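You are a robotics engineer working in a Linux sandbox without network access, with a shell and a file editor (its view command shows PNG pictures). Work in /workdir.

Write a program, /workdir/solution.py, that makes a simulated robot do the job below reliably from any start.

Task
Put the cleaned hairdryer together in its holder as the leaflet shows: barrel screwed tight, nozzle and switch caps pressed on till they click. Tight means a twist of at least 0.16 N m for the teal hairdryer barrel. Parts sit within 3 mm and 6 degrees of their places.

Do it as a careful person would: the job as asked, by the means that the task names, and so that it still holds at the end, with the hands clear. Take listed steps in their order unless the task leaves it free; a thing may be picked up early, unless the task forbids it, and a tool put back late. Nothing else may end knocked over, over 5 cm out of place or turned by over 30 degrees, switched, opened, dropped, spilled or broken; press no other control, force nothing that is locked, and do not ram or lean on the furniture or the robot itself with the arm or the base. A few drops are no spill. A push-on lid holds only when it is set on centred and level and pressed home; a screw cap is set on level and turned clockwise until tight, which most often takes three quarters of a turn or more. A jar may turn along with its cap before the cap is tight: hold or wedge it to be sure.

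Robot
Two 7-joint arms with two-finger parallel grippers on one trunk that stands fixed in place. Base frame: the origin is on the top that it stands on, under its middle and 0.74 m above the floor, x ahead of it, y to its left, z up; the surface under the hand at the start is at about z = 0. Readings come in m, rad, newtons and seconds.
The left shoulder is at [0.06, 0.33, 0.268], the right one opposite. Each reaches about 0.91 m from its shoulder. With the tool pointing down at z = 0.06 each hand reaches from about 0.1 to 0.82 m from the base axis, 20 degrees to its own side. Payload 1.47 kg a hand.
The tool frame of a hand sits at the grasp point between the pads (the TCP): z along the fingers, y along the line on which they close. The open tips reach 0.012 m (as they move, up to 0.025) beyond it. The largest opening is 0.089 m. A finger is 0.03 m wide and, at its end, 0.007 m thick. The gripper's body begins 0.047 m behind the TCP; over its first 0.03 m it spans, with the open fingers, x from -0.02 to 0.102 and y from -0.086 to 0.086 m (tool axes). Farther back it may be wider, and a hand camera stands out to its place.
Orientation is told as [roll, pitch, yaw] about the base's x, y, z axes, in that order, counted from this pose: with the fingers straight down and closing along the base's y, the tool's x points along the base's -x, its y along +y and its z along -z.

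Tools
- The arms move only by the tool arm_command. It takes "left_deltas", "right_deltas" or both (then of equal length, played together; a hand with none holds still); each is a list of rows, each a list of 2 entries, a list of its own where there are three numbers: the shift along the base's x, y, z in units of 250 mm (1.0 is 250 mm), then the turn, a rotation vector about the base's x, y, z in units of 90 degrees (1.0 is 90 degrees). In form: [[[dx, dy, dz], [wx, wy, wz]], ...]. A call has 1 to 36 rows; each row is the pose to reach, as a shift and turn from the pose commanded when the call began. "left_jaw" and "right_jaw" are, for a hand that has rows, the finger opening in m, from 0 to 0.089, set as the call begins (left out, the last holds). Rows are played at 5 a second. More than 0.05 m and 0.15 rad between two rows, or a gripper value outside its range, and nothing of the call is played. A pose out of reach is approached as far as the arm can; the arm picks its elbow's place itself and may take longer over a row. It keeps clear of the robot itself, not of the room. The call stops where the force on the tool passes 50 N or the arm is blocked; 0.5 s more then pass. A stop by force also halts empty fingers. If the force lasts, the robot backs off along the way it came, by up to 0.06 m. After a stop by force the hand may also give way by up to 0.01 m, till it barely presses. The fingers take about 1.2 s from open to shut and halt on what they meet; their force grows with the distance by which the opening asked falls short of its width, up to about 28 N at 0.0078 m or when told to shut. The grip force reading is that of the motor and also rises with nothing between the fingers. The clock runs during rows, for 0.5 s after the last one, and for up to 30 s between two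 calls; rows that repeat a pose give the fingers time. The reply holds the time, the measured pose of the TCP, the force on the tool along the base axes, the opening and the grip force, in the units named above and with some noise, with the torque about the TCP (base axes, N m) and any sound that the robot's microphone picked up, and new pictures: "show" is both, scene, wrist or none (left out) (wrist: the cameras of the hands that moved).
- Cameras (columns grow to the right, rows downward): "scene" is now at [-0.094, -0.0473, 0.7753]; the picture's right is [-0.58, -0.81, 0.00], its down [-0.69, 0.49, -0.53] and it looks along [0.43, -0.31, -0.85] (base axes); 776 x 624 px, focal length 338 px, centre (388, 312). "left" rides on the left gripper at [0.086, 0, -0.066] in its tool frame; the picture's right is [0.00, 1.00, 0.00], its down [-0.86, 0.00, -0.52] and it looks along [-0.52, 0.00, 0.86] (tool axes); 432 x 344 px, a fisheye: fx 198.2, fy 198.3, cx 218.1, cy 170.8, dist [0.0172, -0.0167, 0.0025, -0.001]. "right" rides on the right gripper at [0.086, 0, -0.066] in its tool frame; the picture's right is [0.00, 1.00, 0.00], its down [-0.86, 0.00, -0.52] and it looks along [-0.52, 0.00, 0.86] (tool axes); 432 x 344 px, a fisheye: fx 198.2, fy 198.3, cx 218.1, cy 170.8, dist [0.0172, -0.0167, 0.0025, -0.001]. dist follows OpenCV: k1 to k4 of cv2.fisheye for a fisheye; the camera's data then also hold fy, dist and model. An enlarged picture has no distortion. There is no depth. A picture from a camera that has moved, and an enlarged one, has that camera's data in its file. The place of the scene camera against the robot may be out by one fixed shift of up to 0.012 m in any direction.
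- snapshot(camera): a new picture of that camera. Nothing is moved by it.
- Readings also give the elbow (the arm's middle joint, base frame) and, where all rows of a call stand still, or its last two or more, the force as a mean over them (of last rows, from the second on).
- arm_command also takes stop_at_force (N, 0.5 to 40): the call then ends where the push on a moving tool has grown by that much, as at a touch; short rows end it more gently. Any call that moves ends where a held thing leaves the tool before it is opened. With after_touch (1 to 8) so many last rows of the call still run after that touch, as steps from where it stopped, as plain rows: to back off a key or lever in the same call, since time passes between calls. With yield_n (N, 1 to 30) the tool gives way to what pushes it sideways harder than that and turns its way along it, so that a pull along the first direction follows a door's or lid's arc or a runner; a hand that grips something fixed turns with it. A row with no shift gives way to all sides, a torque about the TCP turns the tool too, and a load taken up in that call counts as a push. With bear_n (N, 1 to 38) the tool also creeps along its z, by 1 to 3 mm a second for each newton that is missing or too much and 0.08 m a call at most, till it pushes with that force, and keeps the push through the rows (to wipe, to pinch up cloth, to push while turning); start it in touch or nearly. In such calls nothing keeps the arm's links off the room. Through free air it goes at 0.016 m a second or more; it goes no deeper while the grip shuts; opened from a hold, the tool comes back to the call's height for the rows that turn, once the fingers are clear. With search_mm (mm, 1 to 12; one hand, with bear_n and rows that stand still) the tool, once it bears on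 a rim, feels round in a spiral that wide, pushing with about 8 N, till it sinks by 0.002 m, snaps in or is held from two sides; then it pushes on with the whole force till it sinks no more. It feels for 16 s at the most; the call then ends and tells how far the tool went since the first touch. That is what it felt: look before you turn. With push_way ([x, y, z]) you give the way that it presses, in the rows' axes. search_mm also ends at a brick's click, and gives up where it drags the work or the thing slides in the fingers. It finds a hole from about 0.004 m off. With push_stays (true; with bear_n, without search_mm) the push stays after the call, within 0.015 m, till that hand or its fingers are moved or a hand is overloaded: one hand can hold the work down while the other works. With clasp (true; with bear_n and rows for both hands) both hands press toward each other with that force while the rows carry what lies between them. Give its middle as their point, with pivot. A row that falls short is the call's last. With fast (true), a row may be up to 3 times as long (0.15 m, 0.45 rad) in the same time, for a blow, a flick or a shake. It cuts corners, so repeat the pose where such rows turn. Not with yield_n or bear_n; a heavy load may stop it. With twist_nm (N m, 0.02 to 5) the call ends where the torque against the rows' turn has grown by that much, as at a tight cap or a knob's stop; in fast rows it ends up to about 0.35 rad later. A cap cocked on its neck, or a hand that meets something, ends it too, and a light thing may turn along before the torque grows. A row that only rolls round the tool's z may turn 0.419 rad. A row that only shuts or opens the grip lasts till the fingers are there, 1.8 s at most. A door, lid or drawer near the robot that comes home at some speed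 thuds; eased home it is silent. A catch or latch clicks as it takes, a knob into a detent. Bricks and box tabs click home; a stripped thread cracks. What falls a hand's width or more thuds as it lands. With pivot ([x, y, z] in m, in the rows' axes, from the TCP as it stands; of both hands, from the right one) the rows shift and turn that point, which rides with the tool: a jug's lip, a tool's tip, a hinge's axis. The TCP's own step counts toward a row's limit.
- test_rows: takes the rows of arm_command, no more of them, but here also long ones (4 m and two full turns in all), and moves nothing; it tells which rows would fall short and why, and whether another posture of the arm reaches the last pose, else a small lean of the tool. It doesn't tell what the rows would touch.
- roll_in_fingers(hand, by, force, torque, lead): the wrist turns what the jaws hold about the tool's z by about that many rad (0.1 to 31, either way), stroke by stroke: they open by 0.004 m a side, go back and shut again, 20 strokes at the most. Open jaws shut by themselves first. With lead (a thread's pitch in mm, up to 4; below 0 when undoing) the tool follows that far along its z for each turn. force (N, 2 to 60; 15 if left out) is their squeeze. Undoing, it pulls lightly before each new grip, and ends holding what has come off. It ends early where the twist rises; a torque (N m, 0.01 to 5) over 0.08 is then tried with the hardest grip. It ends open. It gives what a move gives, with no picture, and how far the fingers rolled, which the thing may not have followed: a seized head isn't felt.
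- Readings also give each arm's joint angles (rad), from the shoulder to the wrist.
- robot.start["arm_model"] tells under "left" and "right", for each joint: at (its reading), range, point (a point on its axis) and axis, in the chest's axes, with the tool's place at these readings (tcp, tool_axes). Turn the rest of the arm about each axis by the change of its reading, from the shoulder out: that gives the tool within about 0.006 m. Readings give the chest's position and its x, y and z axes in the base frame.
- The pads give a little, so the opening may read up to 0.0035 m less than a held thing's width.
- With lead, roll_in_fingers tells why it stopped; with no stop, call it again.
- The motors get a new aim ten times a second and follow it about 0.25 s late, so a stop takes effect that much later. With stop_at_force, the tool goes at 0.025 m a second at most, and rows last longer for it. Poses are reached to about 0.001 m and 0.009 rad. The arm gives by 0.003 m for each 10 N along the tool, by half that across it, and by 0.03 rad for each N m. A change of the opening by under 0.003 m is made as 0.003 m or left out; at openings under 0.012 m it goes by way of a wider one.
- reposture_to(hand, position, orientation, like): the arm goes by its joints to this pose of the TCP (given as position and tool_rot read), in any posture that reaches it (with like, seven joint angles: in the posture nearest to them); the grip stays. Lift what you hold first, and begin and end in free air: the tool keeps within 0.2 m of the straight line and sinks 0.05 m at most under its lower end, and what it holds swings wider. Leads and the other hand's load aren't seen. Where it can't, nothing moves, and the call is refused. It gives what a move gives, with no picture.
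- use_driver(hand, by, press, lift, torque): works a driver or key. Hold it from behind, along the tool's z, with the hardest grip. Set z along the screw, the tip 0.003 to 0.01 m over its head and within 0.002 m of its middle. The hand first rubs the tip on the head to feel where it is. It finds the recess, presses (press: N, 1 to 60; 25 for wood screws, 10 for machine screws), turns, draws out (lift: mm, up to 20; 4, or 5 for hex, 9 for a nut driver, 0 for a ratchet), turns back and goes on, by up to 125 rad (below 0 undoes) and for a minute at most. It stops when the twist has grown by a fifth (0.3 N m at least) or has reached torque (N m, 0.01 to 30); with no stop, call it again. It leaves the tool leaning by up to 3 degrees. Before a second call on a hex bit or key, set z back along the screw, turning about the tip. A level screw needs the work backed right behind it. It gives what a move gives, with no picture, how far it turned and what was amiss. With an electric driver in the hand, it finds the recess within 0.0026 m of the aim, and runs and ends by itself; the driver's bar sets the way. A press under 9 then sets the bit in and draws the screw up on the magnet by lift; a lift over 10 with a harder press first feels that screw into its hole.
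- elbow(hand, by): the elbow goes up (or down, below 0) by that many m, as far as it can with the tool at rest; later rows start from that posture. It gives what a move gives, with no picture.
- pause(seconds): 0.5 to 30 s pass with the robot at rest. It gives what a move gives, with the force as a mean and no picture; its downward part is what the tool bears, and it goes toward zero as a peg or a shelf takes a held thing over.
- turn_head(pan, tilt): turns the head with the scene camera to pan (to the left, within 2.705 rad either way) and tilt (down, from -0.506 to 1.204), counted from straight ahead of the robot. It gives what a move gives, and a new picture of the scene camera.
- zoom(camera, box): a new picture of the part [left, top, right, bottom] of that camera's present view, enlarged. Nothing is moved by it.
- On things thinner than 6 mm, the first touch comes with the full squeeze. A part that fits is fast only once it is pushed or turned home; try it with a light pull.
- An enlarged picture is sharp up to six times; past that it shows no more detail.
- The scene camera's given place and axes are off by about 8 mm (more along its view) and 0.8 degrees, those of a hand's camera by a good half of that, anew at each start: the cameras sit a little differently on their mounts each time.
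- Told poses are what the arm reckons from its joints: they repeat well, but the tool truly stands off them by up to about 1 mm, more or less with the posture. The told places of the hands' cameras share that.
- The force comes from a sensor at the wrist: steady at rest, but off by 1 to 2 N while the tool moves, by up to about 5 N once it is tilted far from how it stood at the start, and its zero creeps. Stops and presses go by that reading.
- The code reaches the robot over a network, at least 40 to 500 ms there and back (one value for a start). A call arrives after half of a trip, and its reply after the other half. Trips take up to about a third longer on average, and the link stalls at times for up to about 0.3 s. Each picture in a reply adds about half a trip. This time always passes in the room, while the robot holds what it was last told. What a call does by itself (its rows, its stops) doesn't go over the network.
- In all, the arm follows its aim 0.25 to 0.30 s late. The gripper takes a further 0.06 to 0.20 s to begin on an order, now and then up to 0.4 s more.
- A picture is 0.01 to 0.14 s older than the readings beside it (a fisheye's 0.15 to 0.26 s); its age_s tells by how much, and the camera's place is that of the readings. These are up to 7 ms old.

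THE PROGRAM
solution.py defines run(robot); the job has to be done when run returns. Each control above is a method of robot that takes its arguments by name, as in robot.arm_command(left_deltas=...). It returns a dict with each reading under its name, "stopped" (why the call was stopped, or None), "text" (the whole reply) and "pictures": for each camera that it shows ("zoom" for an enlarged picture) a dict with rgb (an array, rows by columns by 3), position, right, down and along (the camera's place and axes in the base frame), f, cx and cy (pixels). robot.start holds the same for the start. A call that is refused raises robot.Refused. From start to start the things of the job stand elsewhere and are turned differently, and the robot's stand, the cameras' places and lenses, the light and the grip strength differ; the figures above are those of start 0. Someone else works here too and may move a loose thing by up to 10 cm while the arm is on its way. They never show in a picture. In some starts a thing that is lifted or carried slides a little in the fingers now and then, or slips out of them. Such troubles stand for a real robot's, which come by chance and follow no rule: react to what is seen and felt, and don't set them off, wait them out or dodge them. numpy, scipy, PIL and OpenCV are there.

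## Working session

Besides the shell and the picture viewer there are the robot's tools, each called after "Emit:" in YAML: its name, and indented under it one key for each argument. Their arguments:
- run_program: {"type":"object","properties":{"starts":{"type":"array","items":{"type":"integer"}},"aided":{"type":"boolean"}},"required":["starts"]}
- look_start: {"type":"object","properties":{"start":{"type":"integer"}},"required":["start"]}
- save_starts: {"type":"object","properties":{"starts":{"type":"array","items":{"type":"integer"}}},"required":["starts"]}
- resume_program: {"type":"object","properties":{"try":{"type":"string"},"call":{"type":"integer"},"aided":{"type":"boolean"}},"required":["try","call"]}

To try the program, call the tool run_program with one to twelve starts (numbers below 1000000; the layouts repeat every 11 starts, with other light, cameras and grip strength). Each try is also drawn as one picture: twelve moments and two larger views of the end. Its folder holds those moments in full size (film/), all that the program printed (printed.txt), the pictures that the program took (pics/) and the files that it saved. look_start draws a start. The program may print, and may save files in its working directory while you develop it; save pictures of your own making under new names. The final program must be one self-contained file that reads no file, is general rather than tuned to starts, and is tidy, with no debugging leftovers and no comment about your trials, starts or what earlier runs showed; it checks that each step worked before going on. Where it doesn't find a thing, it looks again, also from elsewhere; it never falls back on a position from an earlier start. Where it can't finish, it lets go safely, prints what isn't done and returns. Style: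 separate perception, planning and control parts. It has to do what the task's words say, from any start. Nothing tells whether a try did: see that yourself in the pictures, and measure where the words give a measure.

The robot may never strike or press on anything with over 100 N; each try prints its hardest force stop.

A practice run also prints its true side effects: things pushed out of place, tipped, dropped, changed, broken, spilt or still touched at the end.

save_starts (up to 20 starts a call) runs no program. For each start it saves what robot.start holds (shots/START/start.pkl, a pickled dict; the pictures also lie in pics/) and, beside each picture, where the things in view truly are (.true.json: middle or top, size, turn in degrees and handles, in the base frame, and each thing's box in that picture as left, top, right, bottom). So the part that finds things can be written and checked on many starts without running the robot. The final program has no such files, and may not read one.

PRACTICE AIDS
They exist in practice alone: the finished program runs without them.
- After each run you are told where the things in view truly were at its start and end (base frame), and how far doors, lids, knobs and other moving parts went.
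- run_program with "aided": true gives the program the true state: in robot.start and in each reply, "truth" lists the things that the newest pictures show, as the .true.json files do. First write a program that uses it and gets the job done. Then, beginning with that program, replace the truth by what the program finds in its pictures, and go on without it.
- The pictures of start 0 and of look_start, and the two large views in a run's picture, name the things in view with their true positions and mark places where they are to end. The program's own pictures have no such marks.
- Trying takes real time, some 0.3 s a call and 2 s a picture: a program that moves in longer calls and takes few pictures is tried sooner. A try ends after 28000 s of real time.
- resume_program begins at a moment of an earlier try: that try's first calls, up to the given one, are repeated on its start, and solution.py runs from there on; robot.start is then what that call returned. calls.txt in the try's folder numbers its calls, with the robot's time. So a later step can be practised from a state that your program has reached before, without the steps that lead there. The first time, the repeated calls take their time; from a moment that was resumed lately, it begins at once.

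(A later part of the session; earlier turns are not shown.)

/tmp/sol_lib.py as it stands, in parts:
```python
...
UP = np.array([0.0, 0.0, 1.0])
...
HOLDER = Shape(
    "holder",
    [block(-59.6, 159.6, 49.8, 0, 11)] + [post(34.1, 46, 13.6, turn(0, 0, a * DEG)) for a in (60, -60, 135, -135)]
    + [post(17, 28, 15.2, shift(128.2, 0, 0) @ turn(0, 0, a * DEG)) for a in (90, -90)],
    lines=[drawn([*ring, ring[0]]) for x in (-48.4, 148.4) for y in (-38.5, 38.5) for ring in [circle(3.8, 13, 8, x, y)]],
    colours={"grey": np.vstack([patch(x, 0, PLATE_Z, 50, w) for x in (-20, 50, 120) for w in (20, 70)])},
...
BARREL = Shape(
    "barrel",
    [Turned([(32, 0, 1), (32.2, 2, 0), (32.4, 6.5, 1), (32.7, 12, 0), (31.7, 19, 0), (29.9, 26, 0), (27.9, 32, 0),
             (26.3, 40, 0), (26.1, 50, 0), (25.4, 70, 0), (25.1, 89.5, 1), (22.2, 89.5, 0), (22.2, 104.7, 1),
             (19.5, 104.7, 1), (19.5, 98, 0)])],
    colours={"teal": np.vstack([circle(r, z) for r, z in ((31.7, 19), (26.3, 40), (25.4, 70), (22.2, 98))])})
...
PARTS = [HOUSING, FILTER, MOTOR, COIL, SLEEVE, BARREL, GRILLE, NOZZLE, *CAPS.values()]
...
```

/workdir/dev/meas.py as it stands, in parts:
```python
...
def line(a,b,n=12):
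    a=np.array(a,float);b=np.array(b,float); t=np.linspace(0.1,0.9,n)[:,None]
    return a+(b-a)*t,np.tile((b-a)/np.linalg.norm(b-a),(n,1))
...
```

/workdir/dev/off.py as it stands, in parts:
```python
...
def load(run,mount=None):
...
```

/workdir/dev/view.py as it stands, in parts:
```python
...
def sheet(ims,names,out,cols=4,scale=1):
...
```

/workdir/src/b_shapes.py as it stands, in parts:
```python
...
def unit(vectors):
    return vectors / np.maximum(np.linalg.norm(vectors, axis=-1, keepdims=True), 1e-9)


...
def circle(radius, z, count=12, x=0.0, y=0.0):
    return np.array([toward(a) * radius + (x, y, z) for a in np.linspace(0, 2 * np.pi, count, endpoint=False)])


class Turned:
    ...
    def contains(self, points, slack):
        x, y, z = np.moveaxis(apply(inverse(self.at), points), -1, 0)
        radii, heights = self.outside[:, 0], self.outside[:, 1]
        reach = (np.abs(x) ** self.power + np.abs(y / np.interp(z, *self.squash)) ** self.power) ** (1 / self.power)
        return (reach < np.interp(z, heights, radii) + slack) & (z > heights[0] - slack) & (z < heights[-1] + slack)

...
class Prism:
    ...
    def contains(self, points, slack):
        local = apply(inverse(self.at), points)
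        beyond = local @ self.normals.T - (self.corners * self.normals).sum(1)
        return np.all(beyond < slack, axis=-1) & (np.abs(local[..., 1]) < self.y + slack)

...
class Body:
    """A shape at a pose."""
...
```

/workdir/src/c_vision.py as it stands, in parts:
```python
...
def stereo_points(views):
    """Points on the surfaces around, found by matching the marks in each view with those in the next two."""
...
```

```bash
cd /workdir && cat src/c_vision.py
```

```text
# ======================================================================================================================
# Perception
# ======================================================================================================================

DIRECTIONS = 8  # edge directions that are told apart in a search


class Mount:
    """How the hand's camera truly sits against its told pose."""

    def __init__(self):
        self.error = np.eye(4)


class View:
    """A picture of the hand's camera, with the gripper as it stood in it."""

    def __init__(self, picture, mount, hand):
        self.rgb, self.mount, self.hand, self.levels = picture["rgb"], mount, hand, {0: self}
        self.focus = np.array([picture["f"], picture.get("fy", picture["f"])])
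        self.centre = np.array([picture["cx"], picture["cy"]])
        self.fisheye = picture["dist"] if picture.get("model") == "fisheye" else None
        self.told = shift(*np.array(picture["position"]) * 1000)
        self.told[:3, :3] = Rotation.from_matrix(np.c_[picture["right"], picture["down"], picture["along"]]).as_matrix()

    @property
    def pose(self):
        return self.told @ self.mount.error

    @property
    def eye(self):
        return place_of(self.pose)

    def bend(self, angle):
        return 1 + sum(k * angle ** (2 * i) for i, k in enumerate(self.fisheye, 1))

    def pixels(self, local):
        """Where points in the camera's frame show."""
        if self.fisheye is None:
            return self.centre + self.focus * local[..., :2] / np.maximum(local[..., 2:], 1e-3)
        off = np.linalg.norm(local[..., :2], axis=-1, keepdims=True) + 1e-9
        angle = np.arctan2(off, local[..., 2:])
        return self.centre + self.focus * angle * self.bend(angle) * local[..., :2] / off

    def project(self, points):
        return self.pixels(apply(inverse(self.pose), points))

    def rays(self, pixels):
        """The directions, in the base frame, in which these pixels look."""
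        flat = (np.asarray(pixels, float) - self.centre) / self.focus
        if self.fisheye is not None:
            angle = bent = np.linalg.norm(flat, axis=1, keepdims=True) + 1e-9
            for _ in range(4):
                angle = bent / self.bend(angle)
            flat = flat * np.tan(angle) / bent
        return unit(np.c_[flat, np.ones(len(flat))] @ self.pose[:3, :3].T)

    def frames(self, pixels, border=4):
        return np.all((pixels > border) & (pixels < np.array(self.rgb.shape[1::-1]) - 1 - border), axis=-1)

    @cached_property
    def ground(self):
        """The place on the table in the middle of the picture."""
        ray = self.rays([np.array(self.rgb.shape[1::-1]) / 2])[0]
        return self.eye - ray * self.eye[2] / min(ray[2], -0.3)

    def shows(self, body):
        """Whether some of the body may lie within the picture."""
        return bool(self.frames(self.project(body.middle), -body.shape.radius / self.grain(body.middle)))

    def grain(self, place):
        """The size of a pixel at this place."""
        return max(apply(inverse(self.pose), place)[2], 1.0) / self.focus[0]

    def coarser(self, factor):
        """The same view with pixels about that many times as large."""
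        level = int(np.clip(round(2 * np.log2(factor)), 0, 5))
        if level not in self.levels:
            scale = 2 ** (-level / 2)
            small = self.levels[level] = object.__new__(View)
            small.mount, small.hand, small.fisheye, small.told = self.mount, self.hand, self.fisheye, self.told
            small.rgb = cv2.resize(self.rgb, None, fx=scale, fy=scale, interpolation=cv2.INTER_AREA)
            small.focus, small.centre = self.focus * scale, (self.centre + 0.5) * scale - 0.5
        return self.levels[level]

    @cached_property
    def tones(self):
        """The picture on a scale on which a contrast counts alike in light and shade."""
        return cv2.GaussianBlur(np.log(self.rgb.astype(np.float32) + 50), (0, 0), 0.8)

    @cached_property
    def clear(self):
        """The pixels that the gripper does not cover."""
        mask = np.ones(self.rgb.shape[:2], np.uint8)
        for solid in self.hand.shape.solids:
            local = apply(inverse(self.pose) @ self.hand.pose, solid.edges()[:, :3])
            local = local[local[:, 2] > 20]
            if len(local) > 2:
                cv2.fillConvexPoly(mask, cv2.convexHull(np.round(self.pixels(local)).astype(np.int32)), 0)
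        return cv2.erode(mask, np.ones((7, 7), np.uint8), borderValue=0).astype(bool)

    @cached_property
    def edge_maps(self):
        """For each direction, how much more like an edge than their surroundings the pixels look."""
        tones = cv2.GaussianBlur(self.tones, (0, 0), 0.7)
        dx, dy = cv2.Sobel(tones, -1, 1, 0) / 8, cv2.Sobel(tones, -1, 0, 1) / 8
        slopes = np.array([np.linalg.norm(dx * np.sin(a) - dy * np.cos(a), axis=2)
                           for a in np.arange(DIRECTIONS, dtype=np.float32) * np.float32(np.pi / DIRECTIONS)])
        maps = np.clip((slopes - 1.5 * np.roll(slopes, DIRECTIONS // 2, 0) - 0.006) / 0.025, 0, 1)
        maps = np.array([cv2.dilate(m, np.ones((3, 3), np.uint8)) for m in maps])
        return maps - cv2.blur(maps.mean(0), (21, 21))

    @cached_property
    def colour_maps(self):
        """For each colour of the models, how well the pixels match it. The table sets the white balance."""
        red, green, blue = np.moveaxis(np.log(cv2.GaussianBlur(self.rgb.astype(np.float32), (0, 0), 1.2) + 8), 2, 0)
        warm, cool, light = red - green, blue - green, np.maximum(np.maximum(red, green), blue)
        table = (warm > 0) & (warm < 0.25) & (cool > -0.35) & (cool < -0.08) & (light > 4.2)
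        usual = [np.median(c[table]) for c in (warm, cool, light)] if table.mean() > 0.05 else (0.1, -0.18, 5.0)
        warm, cool, light = warm - usual[0], cool - usual[1], light - usual[2]

        def above(value, low, high):
            return np.clip((value - low) / (high - low), 0, 1)

        plain = above(np.hypot(warm + 0.08, cool - 0.17), 0.35, 0.2)
        return {"teal": above(warm, -0.2, -0.45) * above(cool, 0.55, 0.35),
                "red": above(warm, 0.35, 0.7) * above(cool, -0.2, 0),
                "blue": above(cool, 0.4, 0.65),
                "copper": above(warm, 0.08, 0.3) * above(cool, -0.1, -0.3),
                "black": above(light, -0.4, -0.8) * plain,
                "grey": above(cool, 0.04, 0.12) * above(light, -1.3, -0.9) * plain,
                "steel": above(cool, -0.05, 0.07) * above(light, -1.2, -0.8) * plain,
                "pale": above(cool, 0, 0.08) * above(light, -0.35, -0.05) * plain,
                "beige": above(cool, 0.1, 0.02) * above(np.hypot(warm, cool + 0.08), 0.4, 0.25)}


def in_sight(points, eye, bodies):
    """Which of the points no body hides from the eye."""
    seen = np.ones(len(points), bool)
    for body in bodies:
        rays = unit(eye - points)
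        to_middle = body.middle - points
        along = (to_middle * rays).sum(1)
        half = np.sqrt(np.maximum(body.shape.radius ** 2 - (to_middle ** 2).sum(1) + along ** 2, 0))
        first, last = np.maximum(along - half, 1.5), np.minimum(along + half, np.linalg.norm(eye - points, axis=1) - 20)
        ask = seen & (last > first)
        if ask.any():
            steps = np.linspace(first[ask], last[ask], int((last - first)[ask].max() / 3) + 2).T
            probes = points[ask, None] + rays[ask, None] * steps[..., None]
            seen[ask] = ~body.contains(probes.reshape(-1, 3), -0.4).reshape(steps.shape).any(1)
    return seen


def outline(body, eye, blockers, most=None):
    """The points and directions of the edges that a body shows to the eye past the blockers."""
    rows = body.shape.edges
    local = apply(inverse(body.pose), eye)
    left, right = (rows[:, 6:12].reshape(-1, 2, 3) @ local > body.shape.face_offsets).T
    rows = rows[(left != right) | (left & (rows[:, 12] > 0))]
    if most:
        rows = rows[::len(rows) // most + 1]
    points, ways = apply(body.pose, rows[:, :3]), rows[:, 3:6] @ body.pose[:3, :3].T
    seen = in_sight(points, eye, blockers)
    return points[seen], ways[seen]


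def likeness(body, view, offsets, blockers=()):
    """How well the view shows the body moved by each offset (0 to about 1); nan where it can't be seen."""
    back = inverse(view.pose)
    shifts = (np.asarray(offsets) @ back[:3, :3].T).astype(np.float32)[:, None]
    height, width = view.clear.shape

    def look_up(points, maps, layers=0):
        pixels = view.pixels(apply(back, points).astype(np.float32) + shifts)
        column, row = (np.clip(pixels[..., i] + 0.5, 0, size - 1).astype(int) for i, size in enumerate((width, height)))
        usable = view.clear[row, column]
        return (maps[layers, row, column] * usable).sum(1), usable.sum(1)

    matches = []
    for colour, spots in body.shape.colours.items():
        spots = apply(body.pose, spots)
        total, used = look_up(spots[in_sight(spots, view.eye, blockers)], view.colour_maps[colour][None])
        matches.append((total + 0.05) / (used + 0.1))
    colour = np.mean(matches, axis=0)
    if colour.max() < 0.2 and not blockers:
        return np.zeros(len(shifts))
    points, ways = outline(body, view.eye, blockers, most=130)
    if len(points) < 10:
        return np.full(len(shifts), np.nan)
    across = view.project(points + ways) - view.project(points)
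    layers = np.round(np.arctan2(across[:, 1], across[:, 0]) * DIRECTIONS / np.pi).astype(int) % DIRECTIONS
    found, count = look_up(points, view.edge_maps, layers)
    score = found / np.maximum(count, 1) * (0.2 + 0.8 * colour) / 0.7
    return np.where(count > 0.7 * len(points), score, np.nan)


def nearest_edges(view, pixels, normals, reach):
    """How far along its normal, within `reach` pixels, an edge lies from each pixel, and how clear it is."""
    steps = np.arange(-reach - 1, reach + 1.01, 0.5)
    profile = 0
    for aside in (-2, 0, 2):
        at = (pixels + aside * normals[:, ::-1] * (-1, 1))[:, None] + steps[:, None] * normals[:, None]
        profile = profile + cv2.remap(view.tones, at.astype(np.float32), None, cv2.INTER_CUBIC,
                                      borderMode=cv2.BORDER_REPLICATE) / 3
    slope = np.linalg.norm(profile[:, 2:] - profile[:, :-2], axis=2)
    peak = (slope[:, 1:-1] >= slope[:, :-2]) & (slope[:, 1:-1] > slope[:, 2:])
    merit = peak * np.clip(slope[:, 1:-1] - 0.01, 0, 0.08) * np.exp(-(steps[2:-2] / reach) ** 2)
    rows, best = np.arange(len(pixels)), merit.argmax(1) + 1
    before, top, after = slope[rows, best - 1], slope[rows, best], slope[rows, best + 1]
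    offset = steps[best + 1] + 0.25 * (before - after) / np.minimum(before - 2 * top + after, -1e-9)
    return np.where(merit.any(1), offset, 0), np.clip((top - 0.01) / 0.04, 0, 1) * merit.any(1)


class Fit:
    """A body that is to be laid over pictures, and how far it may shift along and turn about the axes of `about`."""

    def __init__(self, body, slack, about=None):
        self.body, self.slack, self.first = body, np.array(slack, float), body.pose
        self.about = shift(*body.place) if about is None else about

    def set(self, step):
        self.body.pose = self.about @ nudge(step) @ inverse(self.about) @ self.first


def nudge(step):
    """The pose of a small shift and turn, given as six numbers."""
    return shift(*step[:3]) @ turn(*step[3:])


def edge_misses(fit, view, others, span):
    """How far the body's edges miss the picture's, and how that changes as the body or the camera moves."""
    points, ways = outline(fit.body, view.eye, [fit.body, *others])
    pixels = view.project(points)
    keep = view.frames(pixels)
    points, ways, pixels = points[keep], ways[keep], pixels[keep]
    if len(points) < 5:
        return None
    normals = unit((view.project(points + 0.1 * ways) - pixels)[:, ::-1] * (-1, 1))
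    window = max(2.0, span / view.grain(fit.body.middle))
    miss, weight = nearest_edges(view, pixels, normals, window)
    seen = apply(inverse(view.pose), points)
    pull = np.stack([((view.pixels(seen + 0.1 * axis) - pixels) * normals).sum(1) * 10 for axis in np.eye(3)], axis=1)
    own = pull @ view.pose[:3, :3].T @ fit.about[:3, :3]
    return (miss, weight, np.full(len(miss), window / 3),
            np.c_[own, np.cross(apply(inverse(fit.about), points), own)], -np.c_[pull, np.cross(seen, pull)])


def align(fits, views, others=(), reach=3.0, calibrate=False):
    """Moves the bodies till their edges lie on those in the views; tells for each what share of them then does.

    `reach` is how far off an edge may be at first. With `calibrate`, the camera's mount is fitted as well.
    """
    mount, first_error = views[0].mount, views[0].mount.error
    slack = np.concatenate([fit.slack for fit in fits] + [np.repeat([6, 0.015], 3) * calibrate])
    state, shares = np.zeros(len(slack)), np.zeros(len(fits))
    for span in np.geomspace(reach, 0.5, 7):
        blocks = []
        for index, fit in enumerate(fits):
            around = [*others, *(other.body for other in fits if other is not fit)]
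            for view in views:
                found = view.shows(fit.body) and edge_misses(fit, view, [view.hand, *around], span)
                if found:
                    slope = np.zeros((len(found[0]), len(slack)))
                    slope[:, 6 * index:6 * index + 6], slope[:, -6:] = found[3:]
                    blocks.append((*found[:3], slope * slack, np.full(len(slope), index)))
        if not blocks:
            return np.zeros(len(fits))
        miss, weight, tolerance, slope, owner = (np.concatenate(column) for column in zip(*blocks))
        step = np.zeros(len(slack))
        for _ in range(6):
            trust = weight / (tolerance ** 2 + (miss - slope @ step) ** 2) / 10
            step = np.linalg.solve(slope.T * trust @ slope + np.eye(len(slack)), slope.T @ (trust * miss) - state)
        state += step
        for fit, values in zip(fits, (state * slack).reshape(-1, 6)):
            fit.set(values)
        mount.error = first_error @ nudge((state * slack)[-6:])
        agreeing = weight * (np.abs(miss - slope @ step) < 2 * tolerance)
        shares = np.bincount(owner, agreeing, len(fits)) / np.maximum(np.bincount(owner, minlength=len(fits)), 1)
    return shares


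def resting(shape, tilt, heading):
    """The pose of a shape that lies on the table with its middle over the origin, tilted toward `heading`."""
    pose = turn(0, 0, heading) @ turn(0, tilt, 0) @ shift(*-shape.middle)
    return moved(pose, UP * -(apply(pose, shape.points)[:, 2].min() if tilt else pose[2, 3]))


def sightings(shape, tilts, views, centre, spread, others=(), most=4):
    """The likeliest poses of the shape on the table within `spread` of `centre`, resting at one of the tilts."""
    grain = float(np.clip(shape.radius / 32, 0.9, 3))
    step, tile = 3 * grain, 20
    count = int(np.ceil(2 * spread / step / tile)) * tile
    axis = (np.arange(count) - count / 2) * step
    grid = np.stack(np.meshgrid(centre[0] + axis, centre[1] + axis, 0.0, indexing="ij"), axis=-1)[:, :, 0]
    rests = [resting(shape, tilt, heading) for tilt in tilts for period in [2 * np.pi if tilt else shape.period]
             for heading in np.arange(0, period + 1e-9, 1.5 * step / shape.radius)]
    total, seen = np.zeros((2, len(rests), count, count), np.float32)
    for view in views:
        view = view.coarser(grain / view.grain(view.ground))
        tinted = np.max([view.colour_maps[colour] for colour in shape.colours], axis=0) > 0.5
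        busy = view.edge_maps.max(0) > 0.5
        size = int(min(shape.radius, 25) / grain) * 2 + 1
        likely = cv2.dilate(tinted.astype(np.uint8), np.ones((size // 2, size // 2), np.uint8))
        likely &= cv2.dilate(busy.astype(np.uint8), np.ones((size + 12, size + 12), np.uint8))
        pixels = view.project(grid + UP * shape.middle[2])
        framed = view.frames(pixels)
        column, row = np.moveaxis((pixels * framed[..., None]).astype(int), -1, 0)
        framed &= view.clear[row, column]
        worth = framed & (likely[row, column] > 0)
        scores = np.tile(np.where(framed, 0, np.nan).astype(np.float32), (len(rests), 1, 1))
        for i, j in np.unique(np.argwhere(worth) // tile, axis=0) * tile:
            cells = np.nonzero(worth[i:i + tile, j:j + tile])
            places = grid[i:i + tile, j:j + tile][cells]
            anchor = places.mean(0)
            for score, rest in zip(scores, rests):
                score[i:i + tile, j:j + tile][cells] = likeness(Body(shape, moved(rest, anchor)), view, places - anchor)
        seen += np.isfinite(scores)
        total += np.isfinite(scores) * maximum_filter(np.nan_to_num(scores), (1, 3, 3))
    merit = total / (seen + 0.5)
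    best, which = uniform_filter(merit, (1, 3, 3)).max(0), uniform_filter(merit, (1, 3, 3)).argmax(0)
    found = []
    while len(found) < most and best.max() > 0.15:
        cell = np.unravel_index(best.argmax(), best.shape)
        body = Body(shape, moved(rests[which[cell]], grid[cell]))
        if not any(other.contains(body.points, -2).any() for other in others):
            found.append(body)
        best[np.linalg.norm(grid - grid[cell], axis=-1) < max(12, 0.4 * shape.radius)] = 0
    return found


def on_table(body, slack=8.0):
    """The fit of a body that may slide and turn on the table."""
    turns = body.shape.period or tilt_of(body.pose) > 0.1
    return Fit(body, (slack, slack, 0, 0, 0, 0.15 if turns else 0), shift(*body.middle))


def certainty(body, views, others=()):
    """How well the views agree that the body is there (0 to about 1); nan if none shows its place."""
    scores = [likeness(body, view.coarser(0.9 / view.grain(body.middle)), np.zeros((1, 3)), [body, *others])[0]
              for view in views if view.shows(body)]
    scores = [score for score in scores if np.isfinite(score)]
    return float(np.mean(scores)) if scores else np.nan


def stereo_points(views):
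    """Points on the surfaces around, found by matching the marks in each view with those in the next two."""
    finder, marks, points = cv2.SIFT_create(contrastThreshold=0.015), [], []
    for view in views:
        keys, looks = finder.detectAndCompute(cv2.cvtColor(view.rgb, cv2.COLOR_RGB2GRAY), view.clear.astype(np.uint8))
        if len(keys) > 10:
            marks.append((view, view.rays([key.pt for key in keys]), np.sqrt(looks / looks.sum(1, keepdims=True))))
    for index, (view, rays, looks) in enumerate(marks):
        for other, other_rays, other_looks in marks[index + 1:index + 3]:
            base = other.eye - view.eye
            unlike = np.sqrt(np.maximum(2 - 2 * looks @ other_looks.T, 0))
            unlike[np.abs(unit(np.cross(base, rays)) @ other_rays.T) > 0.012] = 2
            match, ranked = unlike.argmin(1), np.sort(unlike, axis=1)
            good = (ranked[:, 0] < 0.45) & (ranked[:, 0] < 0.8 * ranked[:, 1])
            good &= unlike.argmin(0)[match] == np.arange(len(match))
            a, b = rays[good], other_rays[match[good]]
            cosine = (a * b).sum(1)
            depth = (a @ base - cosine * (b @ base)) / np.maximum(1 - cosine ** 2, 1e-6)
            points.append((view.eye + a * depth[:, None])[(depth > 100) & (depth < 800) & (cosine < np.cos(0.12))])
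    return np.vstack(points) if points else np.zeros((0, 3))
```

```bash
cd /workdir && cat dev/s1.py dev/rec.py dev/off.py dev/t4.py dev/t5.py dev/rv.py dev/view.py dev/pr.sh
```

```text
FLIP=turn(0,np.pi,0)
def run(robot):
    st={'r':robot.start}
    def pose(h):
        r=st['r']; T=np.eye(4); T[:3,:3]=Rotation.from_euler('xyz',r[h+'_tool_rot']).as_matrix(); return shift(*np.array(r[h+'_position'])*1000)@T@FLIP
    def follow(h,poses,hold=2):
        poses=poses+[poses[-1]]*hold
        aim=pose(h)
        for i in range(0,len(poses),36):
            st['r']=robot.arm_command(**{h+'_deltas':[[list((place_of(p)-place_of(aim))/250),list(turn_between(aim,p)/(np.pi/2))] for p in poses[i:i+36]]}); aim=poses[i:i+36][-1]
        e=np.linalg.norm(place_of(pose(h))-place_of(aim)),np.linalg.norm(turn_between(pose(h),aim))
        if e[0]>3 or e[1]>0.03 or st['r']['stopped']: print(h,'short',np.round(e,2),st['r']['stopped'],st['r'][h+'_joint angles'])
    def swing(h,base,az1,rel1,z1,r1):
        T=pose(h); v=place_of(T)-base; az=bearing(v); rel=wrapped(heading_of(T)-az); q7=st['r'][h+'_joint angles'][6]
        print(h,'rel',round(rel,2),'q',st['r'][h+'_joint angles'])
        if rel1 is None: rel1=rel
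        elif abs(rel+q7)>np.pi: rel-=2*np.pi*np.sign(rel)
        z=max(T[2,3],z1); A=tool_pose(base+toward(az)*r1+UP*z,az+rel)
        n=int(max(abs(az1-az)/0.12,abs(az1+rel1-az-rel)/0.13))+1
        follow(h,straight(T,A)+[tool_pose(base+toward(az+(az1-az)*s)*r1+UP*(z+(z1-z)*s),az+rel+(az1+rel1-az-rel)*s) for s in np.arange(1,n+1)/n])
    def zoom(P,half):
        c=robot.start['pictures']['right']; C=pose('right')@shift(86,0,-66); d=(np.array(P)-place_of(C))@C[:3,:3]
        x,y,z=d[1],-0.8563*d[0]-0.5165*d[2],-0.5165*d[0]+0.8563*d[2]; r=np.hypot(x,y); t=np.arctan2(r,z)
        u=np.clip([c['cx']+c['f']*t*x/r,c['cy']+c['f']*t*y/r],half,[432-half,344-half])
        robot.zoom(camera='right',box=[float(v) for v in (u[0]-half,u[1]-half,u[0]+half,u[1]+half)])
    swing('left',np.array([60,330,0.]),70*DEG,None,320,280)
    B=np.array([60,-330,0.]); swing('right',B,-100*DEG,0,270,300)
    for az in np.linspace(-100,68,7)*DEG:
        follow('right',straight(pose('right'),tool_pose(B+toward(az)*300+UP*270,az))); zoom(B+toward(az)*255,95)
    for az in np.linspace(68,-100,8)*DEG:
        follow('right',straight(pose('right'),tool_pose(B+toward(az)*330+UP*270,az,-22*DEG))); zoom(B+toward(az)*450,95); robot.snapshot(camera='right')
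    print(st['r']['right_joint angles'])
    robot.snapshot(camera='scene')


# ---- dev recorder
import pickle as _pickle, time as _time
class _Rec:
    def __init__(s,robot): s._r=robot; s.start=robot.start; s.Refused=robot.Refused; s.log=[('start',{},robot.start)]
    def __getattr__(s,n):
        f=getattr(s._r,n)
        def call(**k):
            try: r=f(**k)
            except s.Refused as e:
                s.log.append((n,k,str(e))); raise
            s.log.append((n,k,r)); return r
        return call
_run=run
def run(robot):
    R=_Rec(robot); t=_time.process_time()
    try: _run(R)
    finally:
        _pickle.dump(R.log,open('rec.pkl','wb')); print('cpu %.0f s, calls %d'%(_time.process_time()-t,len(R.log)-1))
# offline helpers: loads the src parts and recorded runs
import glob,pickle,sys,time,os
_src=''.join(open(f).read() for f in sorted(glob.glob('/workdir/src/[a-z]_*.py')))
open('/tmp/sol_lib.py','w').write(_src); sys.path.insert(0,'/tmp')
from sol_lib import *
from view import sheet
np.set_printoptions(precision=2,suppress=True,linewidth=170)
def tool_of(r,h='right'):
    T=np.eye(4); T[:3,:3]=Rotation.from_euler('xyz',r[h+'_tool_rot']).as_matrix(); return shift(*np.array(r[h+'_position'])*1000)@T@turn(0,np.pi,0)
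def load(run,mount=None):
    L=pickle.load(open(glob.glob(f'/workdir/runs/{run}*')[0]+'/rec.pkl','rb')); mount=mount or Mount(); V={}; truth={}
    for i,(n,a,r) in enumerate(L):
        if not isinstance(r,dict): continue
        if 'right_position' in r: hand=Body(gripper(round(r['right_grip_width']*1000)),tool_of(r))
        for t in r.get('truth') or []: truth.setdefault(t['name'],t)
        for k,p in (r.get('pictures') or {}).items():
            if i and k!='scene' and a.get('camera')!='scene': V[i]=View(p,mount,hand); V[i].truth=r.get('truth'); V[i].name=str(i)
    return L,V,truth
def load_old(run,mount,w=89):
    V={}
    for l in pickle.load(open(f'/workdir/runs/{run}/log.pkl','rb')):
        if l.get('pose') is None: continue
        T=shift(*l['pose'][0]*1000); T[:3,:3]=l['pose'][1]; v=View(l['pic'],mount,Body(gripper(w),T)); v.name=l['name']; v.truth=l.get('truth'); V[l['name']]=v
    return V
def true_body(shape,truth):
    truth=list(truth.values()) if isinstance(truth,dict) else truth
    key=shape.name.replace(' cap',' switch cap'); t=[t for t in truth if key in t['name']]
    if not t: return None
    t=t[0]; c=np.array(t['centre'])*1000; T=shift(*c)@turn(0,0,t['yaw']*DEG)
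    T=T@shift(-62 if shape is HOUSING else 0,0,-t['size'][2]*500)
    if abs(T[2,3])<1.2: T[2,3]=0
    b=Body(shape,T); b.tilt=t['tilt']; b.centre=c; return b
def overlay(view,bodies,scale=1,crop=None,others=()):
    im=cv2.resize(view.rgb,None,fx=scale,fy=scale,interpolation=cv2.INTER_CUBIC); us=[]
    for b in bodies:
        p,w=outline(b,view.eye,[b,view.hand,*others]); u=(view.project(p)+0.5)*scale-0.5; us.append(u)
        for a in u:
            if np.abs(a).max()<1e4: cv2.circle(im,(int(a[0]*16),int(a[1]*16)),14,(0,255,0),-1,cv2.LINE_AA,4)
    if crop:
        c=np.vstack(us); c=((c.min(0)+c.max(0))/2).astype(int); im=cv2.getRectSubPix(im,(crop,crop),(float(c[0]),float(c[1])))
    return im
from off import *
for run in sys.argv[1:]:
    L,V,truth=load(run); Z=[v for v in V.values() if v.fisheye is None]; M=Z[0].mount
    t=time.time(); C=sightings(HOLDER,[0],Z,(260,-330),520); print(run,'holder',[(b.place[:2].round().tolist(),round(bearing(b.pose[:,0])/DEG),round(certainty(b,Z),2)) for b in C],round(time.time()-t,1))
    H=C[0]; F=Body(HOLDER,H.pose@shift(100,0,0)@turn(0,0,np.pi))
    align([on_table(H)],Z,reach=14); q=align([on_table(H)],Z,reach=8,calibrate=True); F=Body(HOLDER,H.pose@shift(100,0,0)@turn(0,0,np.pi))
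    print(q,H.place,bearing(H.pose[:,0])/DEG,certainty(H,Z),certainty(F,Z),place_of(M.error),turn_between(np.eye(4),M.error)*1000)
    known=[H]
    for S in [HOUSING,BARREL]+[p for p in PARTS if p not in (HOUSING,BARREL)]:
        t=time.time(); C=sightings(S,[0,95.6*DEG] if S is BARREL else [0],Z,(260,-330),520,known); tb=true_body(S,truth); t1=time.time()-t; out=[]
        for b in C:
            q=align([on_table(b)],Z,known,reach=max(4,S.radius/8))[0]; out.append('%s%.0f c%.2f q%.2f'%('*' if apart(b.middle,tb.centre)<8 else '',apart(b.middle,tb.centre),certainty(b,Z,known),q))
        print('  %-9s'%S.name,' | '.join(out),'  %.1fs %.1fs'%(t1,time.time()-t-t1))
        if S in (HOUSING,BARREL): known.append(C[0]); align([on_table(b) for b in known],Z,reach=5,calibrate=True)
    print(place_of(M.error),turn_between(np.eye(4),M.error)*1000)
from off import *
ims=[]
for run in sys.argv[1:]:
    L,V,truth=load(run); Z=[v for v in V.values() if v.fisheye is None]; W=[v for v in V.values() if v.fisheye is not None]; M=Z[0].mount
    t=time.time(); H=sightings(HOLDER,[0],Z,(260,-330),520)[0]; print(time.time()-t)
    align([on_table(H)],Z,reach=14); q=align([on_table(H)],Z,reach=8,calibrate=True)
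    bs=[H]+[true_body(S,truth) for S in PARTS if S is not BARREL]; align([on_table(b) for b in bs],Z,reach=5,calibrate=True); print(place_of(M.error),turn_between(np.eye(4),M.error)*1000)
    pickle.dump((M.error,[b.pose for b in bs]),open(f'cal_{run}.pkl','wb'))
    t=time.time(); P1=stereo_points(Z[-8:]); P2=stereo_points(W); print(len(P1),len(P2),time.time()-t)
    im=np.zeros((800,450,3),np.uint8); im2=np.zeros((800,450,3),np.uint8)
    for P,c in ((P1,(255,255,0)),(P2,(0,255,255))):
        for p in P:
            if p[2]>15: cv2.circle(im,(int(p[0]/2),int(300-p[1]/2)),1,c,-1)
            cv2.circle(im2,(int(p[0]/2),int(400-p[2]/2)),1,c,-1)
    for x in (400,500,600,700): cv2.line(im,(x//2,0),(x//2,10),(255,0,0)); cv2.line(im2,(x//2,400),(x//2,420),(255,0,0))
    ims.append(np.vstack([im,im2[100:450]]))
sheet(ims,sys.argv[1:],'../pics/v.png',cols=4)
# view pictures of a recorded run: rv.py RUN "indices expr" cols scale
import pickle,sys,glob
from view import sheet
def pics(run):
    L=pickle.load(open(glob.glob(f'/workdir/runs/{run}*')[0]+'/rec.pkl','rb'))
    return [(i,k,p) for i,(n,a,r) in enumerate(L) if isinstance(r,dict) and i for k,p in (r.get('pictures') or {}).items()]
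if __name__=='__main__':
    P=pics(sys.argv[1]); sel=[(i,k,p) for i,k,p in P if eval(sys.argv[2])]
    sheet([p['rgb'] for i,k,p in sel],[f"{i} f={p['f']:.0f}" for i,k,p in sel],'/workdir/pics/v.png',cols=int(sys.argv[3]),scale=float(sys.argv[4]))
import pickle,sys,numpy as np,cv2
from PIL import Image, ImageDraw
def sheet(ims,names,out,cols=4,scale=1):
    w=max(i.shape[1] for i in ims);h=max(i.shape[0] for i in ims)
    w=int(w*scale);h=int(h*scale)
    W=Image.new('RGB',(w*min(cols,len(ims)),h*((len(ims)+cols-1)//cols)))
    d=ImageDraw.Draw(W)
    for i,(im,n) in enumerate(zip(ims,names)):
        I=Image.fromarray(im)
        if scale!=1: I=I.resize((int(im.shape[1]*scale),int(im.shape[0]*scale)),Image.LANCZOS)
        W.paste(I,((i%cols)*w,(i//cols)*h)); d.text(((i%cols)*w+3,(i//cols)*h+3),str(n),fill=(255,255,0))
    W.save(out)
if __name__=='__main__':
    L=pickle.load(open(sys.argv[1],'rb'))
    idx=eval(sys.argv[2]) if len(sys.argv)>2 else range(len(L))
    sheet([L[i]['pic']['rgb'] for i in idx],[f"{i} {L[i]['name']} f={L[i]['pic']['f']:.0f}" for i in idx],'/workdir/pics/v.png',cols=int(sys.argv[3]) if len(sys.argv)>3 else 4,scale=float(sys.argv[4]) if len(sys.argv)>4 else 1)
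#!/bin/bash
R=${1:-$(ls -d /workdir/runs/* | tail -1)}
sed -E 's/ q \[[^]]*\]//; s/ right / /; s/, /,/g; s/ None \[\]//' $R/printed.txt
```

```bash
cd /workdir && cat dev/kin.py dev/mech.py; cat dev/e7.py | head -80
```

```text
class Kin:
    def __init__(s,start,h):
        m=start['arm_model'][h]; s.at=np.array(m['at']); s.range=np.array(m['range'])
        c=np.array(start['chest position']); A=np.array(start['chest axes']).T
        s.point=np.array(m['point'])@A.T+c; s.axis=np.array(m['axis'])@A.T; s.axis/=np.linalg.norm(s.axis,axis=1)[:,None]
        s.tcp=A@np.array(m['tcp'])+c; s.R=Rot.from_matrix(A@np.array(m['tool_axes']).T).as_matrix()
    def fk(s,q):
        R=np.eye(3); t=np.zeros(3); P=[]; A=[]
        Q=Rot.from_rotvec(s.axis*(q-s.at)[:,None]).as_matrix()
        for i in range(7):
            P.append(R@s.point[i]+t); A.append(R@s.axis[i])
            t=t+R@(s.point[i]-Q[i]@s.point[i]); R=R@Q[i]
        return R@s.tcp+t,R@s.R,np.array(P),np.array(A)
    def ik(s,p,R,q,fix=None,n=100):
        q=np.array(q,float)
        for _ in range(n):
            p1,R1,P,A=s.fk(q)
            e=np.r_[p-p1,0.3*LOG(R@R1.T)]
            if np.linalg.norm(e)<1e-5: return q
            J=np.r_[np.cross(A,p1-P).T,0.3*A.T]
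            if fix is not None: J[:,fix]=0
            d=J.T@np.linalg.solve(J@J.T+1e-4*np.eye(6),e)
            q=np.clip(q+d*min(1,0.3/np.abs(d).max()),s.range[:,0],s.range[:,1])
        return None
def natural(K,p,R,h='right'):
    b=K.point[0]; w=p-R[:,2]*0.247
    az=np.arctan2(w[1]-b[1],w[0]-b[0]); sg=K.axis[0][2]
    best=None
    rel=(np.arctan2(R[1,0],R[0,0])-az+np.pi)%(2*np.pi)-np.pi
    for q3 in (0,0.3,-0.3,0.7,-0.7,1.1,-1.1):
        for q7 in (rel,-rel):
            q=K.ik(p,R,[az*sg,0,q3,2.3,0,0.9,np.clip(q7,-3,3)],fix=2)
            if q is not None and np.all(np.minimum(q-K.range[:,0],K.range[:,1]-q)>0.06): return q
    return None
def go(D,h,p,R):
    K=Kin(START1,h); q=natural(K,np.array(p),R,h)
    if q is None: print('no ik',np.round(p,3)); return False
    t=D.r['time']
    if not D.repo(h,p,R,q): print('refused',np.round(p,3),np.round(q,2),D.why); return False
    e=np.abs(np.array(D.r[h+'_joint angles'])-q).max()
    if e>0.1 or np.linalg.norm(D.pose(h)[0]-p)>0.003: D.say(h,'posture differs %s'%np.round(q,2))
    return True
h='right'; CUP=np.array([0.3341,-0.08975,0]); HY=np.radians(-89.8)
def ext(w): return 0.012+0.055*(np.sqrt(1-(0.644-(0.0445-w/2)/0.055)**2)-0.765)
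def travel(D,p,R):
    K=Kin(START1,h); q0=np.array(D.r['right_joint angles']); q1=natural(K,np.array(p),R)
    n=max(2,int(np.abs(q1-q0).max()/0.02)); path=[K.fk(q0+(q1-q0)*i/n)[:2] for i in range(1,n+1)]
    pts=[]; last=D.pose(h)
    for i,(a,A) in enumerate(path):
        if np.linalg.norm(a-last[0])>0.03 or np.linalg.norm(LOG(A@last[1].T))>0.11 or i==n-1: pts.append((a,A)); last=(a,A)
    for i in range(0,len(pts),18):
        p0,Q=D.pose(h)
        D.r=D.robot.arm_command(right_deltas=[[list((a-p0)/0.25),list(LOG(A@Q.T)/(np.pi/2))] for a,A in pts[i:i+18]])
    e=np.array(D.r['right_joint angles'])-q1
    if np.abs(e).max()>0.1 or D.r['stopped']: print('travel dq',np.round(e,2),D.r['stopped'])
def fine(D,p,R):
    for _ in range(3):
        D.move(h,p,R,hold=1)
        e=D.pose(h)[0]-p
        if np.linalg.norm(e)<0.00025: break
    print('fine',_,np.round(e*1000,1),np.round(LOG(D.pose(h)[1]@R.T)*1000))
def jaw(D,w,n=1):
    D.r=D.robot.arm_command(right_deltas=[[[0,0,0],[0,0,0]]]*n,right_jaw=w)
def tr(D,key):
    q=D.robot.snapshot(camera='scene'); D.log.append(dict(name='s'+key,pic=q['pictures']['scene']))
    T=[t for t in q['truth'] if key in t['name']]
    print('TRUTH',[(t['centre'],t['yaw'],t['tilt']) for t in T])
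def pick(D,P,R,w,name,up=0.25,wo=None):
    P=np.array(P); travel(D,[P[0],P[1],up],R); jaw(D,wo or w+0.014)
    D.move(h,P+[0,0,0.04],R); fine(D,P,R); jaw(D,0.0); D.say(h,'grip '+name)
    D.move(h,[P[0],P[1],up],R,hold=2); D.say(h,'lifted')
    p,Q=D.pose(h); D.zoom(h,p+Q[:,2]*0.03,0.09,name+'_held')
def insert(D,P,R,zs,ze,name,w,up=0.25,F=6):
    travel(D,[P[0],P[1],up],R); D.move(h,[P[0],P[1],zs+0.01],R); fine(D,np.array([P[0],P[1],zs]),R); D.say(h,'above')
    p,Q=D.pose(h); D.zoom(h,p+Q[:,2]*0.04,0.11,name+'_above')
    D.move(h,[P[0],P[1],ze],R,step=0.004,stop_at_force=F,v=True)
def leave(D,w,name,up=0.25):
    jaw(D,w); D.say(h,'open'); p,R=D.pose(h); D.move(h,[p[0],p[1],up],R,v=True); tr(D,name)
    D.zoom(h,CUP+[0,0,0.07],0.11,name+'_done')
def run(robot):
    D=Dev(robot)
    try:
        pick(D,[0.2483,-0.5482,0.085],down(np.pi-0.85),0.052,'barrel',up=0.27)
        C=CUP+[0.0006,0.0015,0]; R=down(np.pi+0.72+2.8)
        insert(D,C,R,0.24,0.13,'barrel',0.052,up=0.27)
        print(D.r['right_joint angles'])
        for i in range(14):
            D.r=robot.arm_command(right_deltas=[[[0,0,0],[0,0,-0.1*k/(np.pi/2)]] for k in (1,2,3,4,4,4)],bear_n=4,twist_nm=0.2)
            D.say(h,f'turn {i}')
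            if D.r['stopped']: break
        print(D.r['text'])
    finally: D.save()
```

View /workdir/start0/pics/000_scene.png

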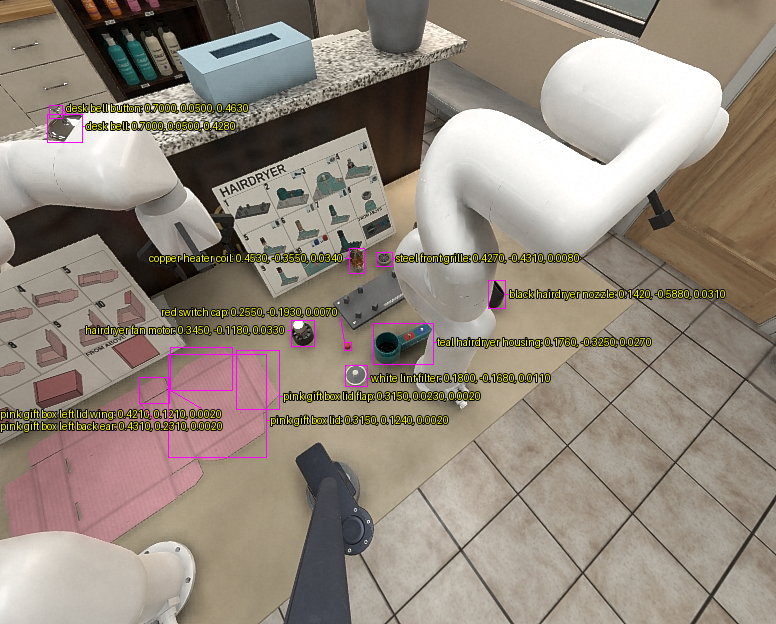

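```bash
cd /workdir && cat dev/e8.py dev/e9.py dev/e10.py | head -120; ls shots shots/0 shots/0/pics; python3 -c "
import json;d=json.load(open('shots/0/pics/000_scene.true.json'));print(json.dumps(d)[:3000])"
```

```text
def run(robot):
    D=Dev(robot)
    try:
        for k in range(3):
            jaw(D,0.062); p,R=D.pose(h)
            D.r=robot.arm_command(right_deltas=[[[0,0,0],[0,0,0.4*i/(np.pi/2)]] for i in range(1,14)]); jaw(D,0); D.say(h,'regrip')
            D.r=robot.arm_command(right_deltas=[[[0,0,0],[0,0,-0.145*i/(np.pi/2)]] for i in range(1,37)],bear_n=4,twist_nm=0.1)
            D.say(h,'turn'); print(D.r['right_joint angles'])
            if D.r['stopped']: break
        for i in range(14):
            D.r=robot.arm_command(right_deltas=[[[0,0,0],[0,0,-0.04/(np.pi/2)]]]*2)
            r=D.r; print(r['right_tool_rot'][2],r['right_position'][2],r['right_ft_torque'][2],r['right_contact_force'][2],[l for l in r['text'].split('\n') if not l.startswith(('left','right','chest','head','time'))])
    finally: D.save()
def run(robot):
    D=Dev(robot)
    try:
        jaw(D,0.066); p,R=D.pose(h); D.move(h,[p[0],p[1],0.27],R); 
        C=np.array([0.3348,-0.0888,0]); R=down(np.pi+0.72)
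        pick(D,[0.4416,-0.0395,0.031],down(np.pi+1.2),0.044,'grille',up=0.26)
        insert(D,C,R,0.2,0.175,'grille',0.044,up=0.26); leave(D,0.056,'grille',up=0.27)
        y=np.radians(-59)
        pick(D,[0.242,-0.401,0.031],down(y+np.pi),0.052,'nozzle',up=0.27)
        R=down(HY+np.pi)
        insert(D,C,R,0.212,0.17,'nozzle',0.052,up=0.27)
        for i in range(8):
            p=D.pose(h)[0]; D.move(h,p-[0,0,0.0015],R,hold=1,v=True)
            if D.r['right_contact_force'][2]>38: break
        p,Q=D.pose(h); D.zoom(h,p+Q[:,2]*0.0,0.11,'nozzle_pressed')
        leave(D,0.066,'nozzle',up=0.30)
        tr(D,'housing')
    finally: D.save()
def run(robot):
    D=Dev(robot)
    try:
        R=down(HY+np.pi); Z=[[[0,0,0],[0,0,0]]]
        for F in (18,24,30):
            D.r=robot.arm_command(right_deltas=Z*6,bear_n=F); D.say(h,'bear %d'%F)
        leave(D,0.066,'nozzle',up=0.28)
        C=np.array([0.335,-0.0895,0]); e=np.array([np.cos(HY),np.sin(HY),0]); L=np.radians(25)
        for name,xy,d in (('red',(0.274,0.100),0.062),('blue',(0.321,0.150),0.098)):
            R=down(np.pi+1.0,-L); print(R[:,2],R[:,0])
            off=lambda R: -R[:,2]*0.025-R[:,0]*0.006
            pick(D,np.array([xy[0],xy[1],0.006])+off(R),R,0.016,name,up=0.27,wo=0.035)
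            R=down(HY+np.pi,-L); P=C+e*d+off(R)
            travel(D,P+e*0.03+[0,0,0.25],R); D.move(h,P+e*0.03+[0,0,0.09],R); fine(D,P+[0,0,0.064],R); D.say(h,'above')
            p,Q=D.pose(h); D.zoom(h,p+Q[:,2]*0.03,0.07,name+'_above')
            D.move(h,P+[0,0,0.044],R,step=0.004,stop_at_force=3,v=True)
            for F in (6,12,18):
                D.r=robot.arm_command(right_deltas=Z*5,bear_n=F,push_way=[0,0,-1]); D.say(h,'bear %d'%F)
                p,Q=D.pose(h); D.zoom(h,p+Q[:,2]*0.03,0.07,name+'_%d'%F)
            jaw(D,0.026); D.move(h,P+e*0.02+[0,0,0.09],R); p,Q=D.pose(h); D.zoom(h,C+e*d+[0,0,0.045],0.07,name+'_done'); print([t for t in D.log[-1]['truth'] if 'cap' in t['name']])
            D.move(h,P+e*0.03+[0,0,0.25],R)
    finally: D.save()
shots:
0
1
10
2
3
4
5
6
7
8
9

shots/0:
pics
start.pkl

shots/0/pics:
000_left.json
000_left.png
000_left.true.json
000_right.json
000_right.png
000_right.true.json
000_scene.json
000_scene.png
000_scene.true.json
{"time_s": 0.0, "things": [{"name": "teal hairdryer housing", "centre": [0.176, -0.325, 0.027], "size": [0.188, 0.064, 0.054], "yaw": -98.0, "tilt": 0, "foot_top_z": [0.0, 0.054], "box": [373, 323, 433, 364]}, {"name": "white lint filter", "centre": [0.18, -0.168, 0.011], "size": [0.051, 0.051, 0.021], "yaw": 49.0, "tilt": 0, "foot_top_z": [0.0, 0.021], "box": [345, 365, 367, 386]}, {"name": "hairdryer fan motor", "centre": [0.345, -0.118, 0.033], "size": [0.051, 0.051, 0.065], "yaw": -163.0, "tilt": 0, "foot_top_z": [0.0, 0.065], "box": [291, 320, 314, 346]}, {"name": "copper heater coil", "centre": [0.453, -0.355, 0.034], "size": [0.037, 0.037, 0.068], "yaw": -171.0, "tilt": 0, "foot_top_z": [0.0, 0.068], "box": [349, 248, 364, 273]}, {"name": "beige mica sleeve", "centre": [0.411, -0.547, 0.046], "size":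 [0.042, 0.042, 0.091], "yaw": -21.0, "tilt": 0, "foot_top_z": [0.0, 0.091]}, {"name": "steel front grille", "centre": [0.427, -0.431, 0.008], "size": [0.044, 0.044, 0.016], "yaw": 95.0, "tilt": 0, "foot_top_z": [0.0, 0.016], "box": [376, 252, 392, 266]}, {"name": "teal hairdryer barrel", "centre": [0.274, -0.56, 0.028], "size": [0.066, 0.064, 0.105], "yaw": -47.0, "tilt": 96, "foot_top_z": [-0.009, 0.065]}, {"name": "black hairdryer nozzle", "centre": [0.142, -0.588, 0.031], "size": [0.057, 0.052, 0.062], "yaw": 167.0, "tilt": 0, "foot_top_z": [0.0, 0.062], "box": [488, 280, 505, 308]}, {"name": "red switch cap", "centre": [0.255, -0.193, 0.007], "size": [0.016, 0.016, 0.014], "yaw": 127.0, "tilt": 0, "foot_top_z": [0.0, 0.014], "box": [344, 342, 351, 350]}, {"name": "blue switch cap", "centre": [0.084, -0.427, 0.007], "size": [0.016, 0.016, 0.014], "yaw": 148.0, "tilt": 0, "foot_top_z": [0.0, 0.014]}, {"name": "pink gift box left lid wing", "centre": [0.421, 0.121, 0.002], "handles": [[0.435, 0.11, 0.002]], "moves": "turns", "axis": [0.0, -1.0, 0.0], "pivot": [0.402, 0.124, 0.002], "now": 0.0, "shut_open": [90.0, 0.0], "box": [170, 347, 232, 390]}, {"name": "pink gift box lid flap", "centre": [0.315, 0.023, 0.002], "handles": [[0.315, 0.01, 0.002]], "moves": "turns", "axis": [-1.0, 0.0, 0.0], "pivot": [0.315, 0.043, 0.002], "now": 0.0, "shut_open": [90.0, 0.0], "box": [236, 350, 279, 409]}, {"name": "desk bell", "centre": [0.7, 0.05, 0.428], "size": [0.084, 0.084, 0.046], "yaw": 90.0, "tilt": 0, "foot_top_z": [0.405, 0.451], "box": [47, 114, 82, 142]}, {"name": "desk bell button", "centre": [0.7, 0.05, 0.463], "moves": "slides", "axis": [0.0, 0.0, -1.0], "now": -0.0, "shut_open": [0.0, 0.006], "box": [49, 105, 62, 118]}, {"name": "pink gift box lid", "centre": [0.315,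 0.124, 0.002], "moves": "turns", "axis": [-1.0, 0.0, 0.0], "pivot": [0.315, 0.206, 0.002], "now": 0.0, "shut_open": [90.0, 0.0], "box": [168, 354, 266, 457]}, {"name": "pink gift box left back ear", "centre": [0.431, 0.231, 0.002], "handles": [[0.421, 0.21, 0.002]], "moves": "turns", "axis": [-1.0, 0.0, 0.0], "pivot": [0.432, 0.258, 0.002], "now": 0.0, "shut_open": [90.0, 0.0], 
```

```bash
cd /workdir/dev && cat >> ../src/c_vision.py <<'EOF'
def boards_among(points, border=25.0, spacing=10.0):
    """Points all over the upright boards (leaflets, furniture) on which these scattered points lie."""
    random, boards = np.random.default_rng(0), [np.zeros((0, 3))]
    while len(points) >= 12:
        corners = points[random.integers(len(points), size=(3, 1500))]
        normals = unit(np.cross(corners[1] - corners[0], corners[2] - corners[0]))
        votes = np.abs(points @ normals.T - (corners[0] * normals).sum(1)) < 4
        votes &= np.linalg.norm(points[:, None] - corners[0], axis=2) < 250
        votes &= np.linalg.norm(normals[:, :2], axis=1) > 0.65
        on = votes[:, votes.sum(0).argmax()]
        if on.sum() < 12:
            break
        for _ in range(3):
            middle = points[on].mean(0)
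            normal = np.linalg.svd(points[on] - middle, full_matrices=False)[2][2]
            along = unit(np.cross(UP, normal))
            slope = np.cross(normal, along)
            across, up, off = ((points - middle) @ np.c_[along, slope, normal]).T
            spots = np.sort(np.r_[across[np.abs(off) < 6], -np.inf, 0, np.inf])
            gaps = np.nonzero(np.diff(spots) > 60)[0]
            left, right = spots[gaps + 1][spots[gaps + 1] <= 0].max(), spots[gaps][spots[gaps] >= 0].min()
            within = (across >= left) & (across <= right)
            on = on | within & (np.abs(off) < 6)
        grid = np.meshgrid(np.arange(left - border, right + border, spacing),
                           np.arange(-middle[2] / max(slope[2], 0.5), up[on].max() + border, spacing))
        boards.append(middle + np.outer(grid[0], along) + np.outer(grid[1], slope))
        points = points[~(on | within & (np.abs(off) < 25))]
    return np.vstack(boards)


EOF
cat > t6.py <<'EOF'
from off import *
ims=[]
for run in sys.argv[1:]:
    L,V,truth=load(run); W=[v for v in V.values() if v.fisheye is not None]; M=W[0].mount
    M.error,poses=pickle.load(open(f'cal_{run}.pkl','rb'))
    bs=[Body(S,p) for S,p in zip([HOLDER]+[S for S in PARTS if S is not BARREL],poses)]
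    P=stereo_points(W); P=P[P[:,2]>25]; P=P[~np.any([b.contains(P,20) for b in bs],axis=0)]
    t=time.time(); B=boards_among(P); print(run,len(P),len(B),time.time()-t)
    im=np.zeros((650,450,3),np.uint8)
    for Q,c in ((B,(255,0,0)),(P,(0,255,255))):
        for p in Q: cv2.circle(im,(int(p[0]/2),int(170-p[1]/2)),1,c,-1)
    for b in bs:
        for p in b.points[::9]: cv2.circle(im,(int(p[0]/2),int(170-p[1]/2)),0,(0,255,0),-1)
    for x in (400,500,600,700): cv2.line(im,(x//2,0),(x//2,10),(255,255,0))
    ims.append(im)
sheet(ims,sys.argv[1:],'../pics/v.png',cols=4)
EOF
python3 t6.py 016 017_start26 017_start27 017_start34
python3 - <<'EOF'
import json,numpy as np
c=json.load(open('/workdir/start0/pics/000_scene.json'));print(c)
for u in [(213,173),(340,105),(465,42)]:
    d=np.array(c['along'])+np.array(c['right'])*(u[0]-c['cx'])/c['f']+np.array(c['down'])*(u[1]-c['cy'])/c['f'];p=np.array(c['position'])
    print(p+d*(0.405-p[2])/d[2])
EOF
```

```text
016 786 2531 0.13913798332214355
017_start26 807 1242 0.087615966796875
017_start27 755 1196 0.059151649475097656
017_start34 431 1225 0.042475223541259766
{'position': [-0.094, -0.0473, 0.7753], 'right': [-0.5831, -0.8124, 0.0], 'down': [-0.6868, 0.4929, -0.5342], 'along': [0.434, -0.3115, -0.8453], 'f': 338.3, 'cx': 388.0, 'cy': 312.0, 'age_s': 0.047}
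[ 0.50826085 -0.10278706  0.405     ]
[ 0.57525211 -0.40288382  0.405     ]
[ 0.65678304 -0.8337692   0.405     ]
```

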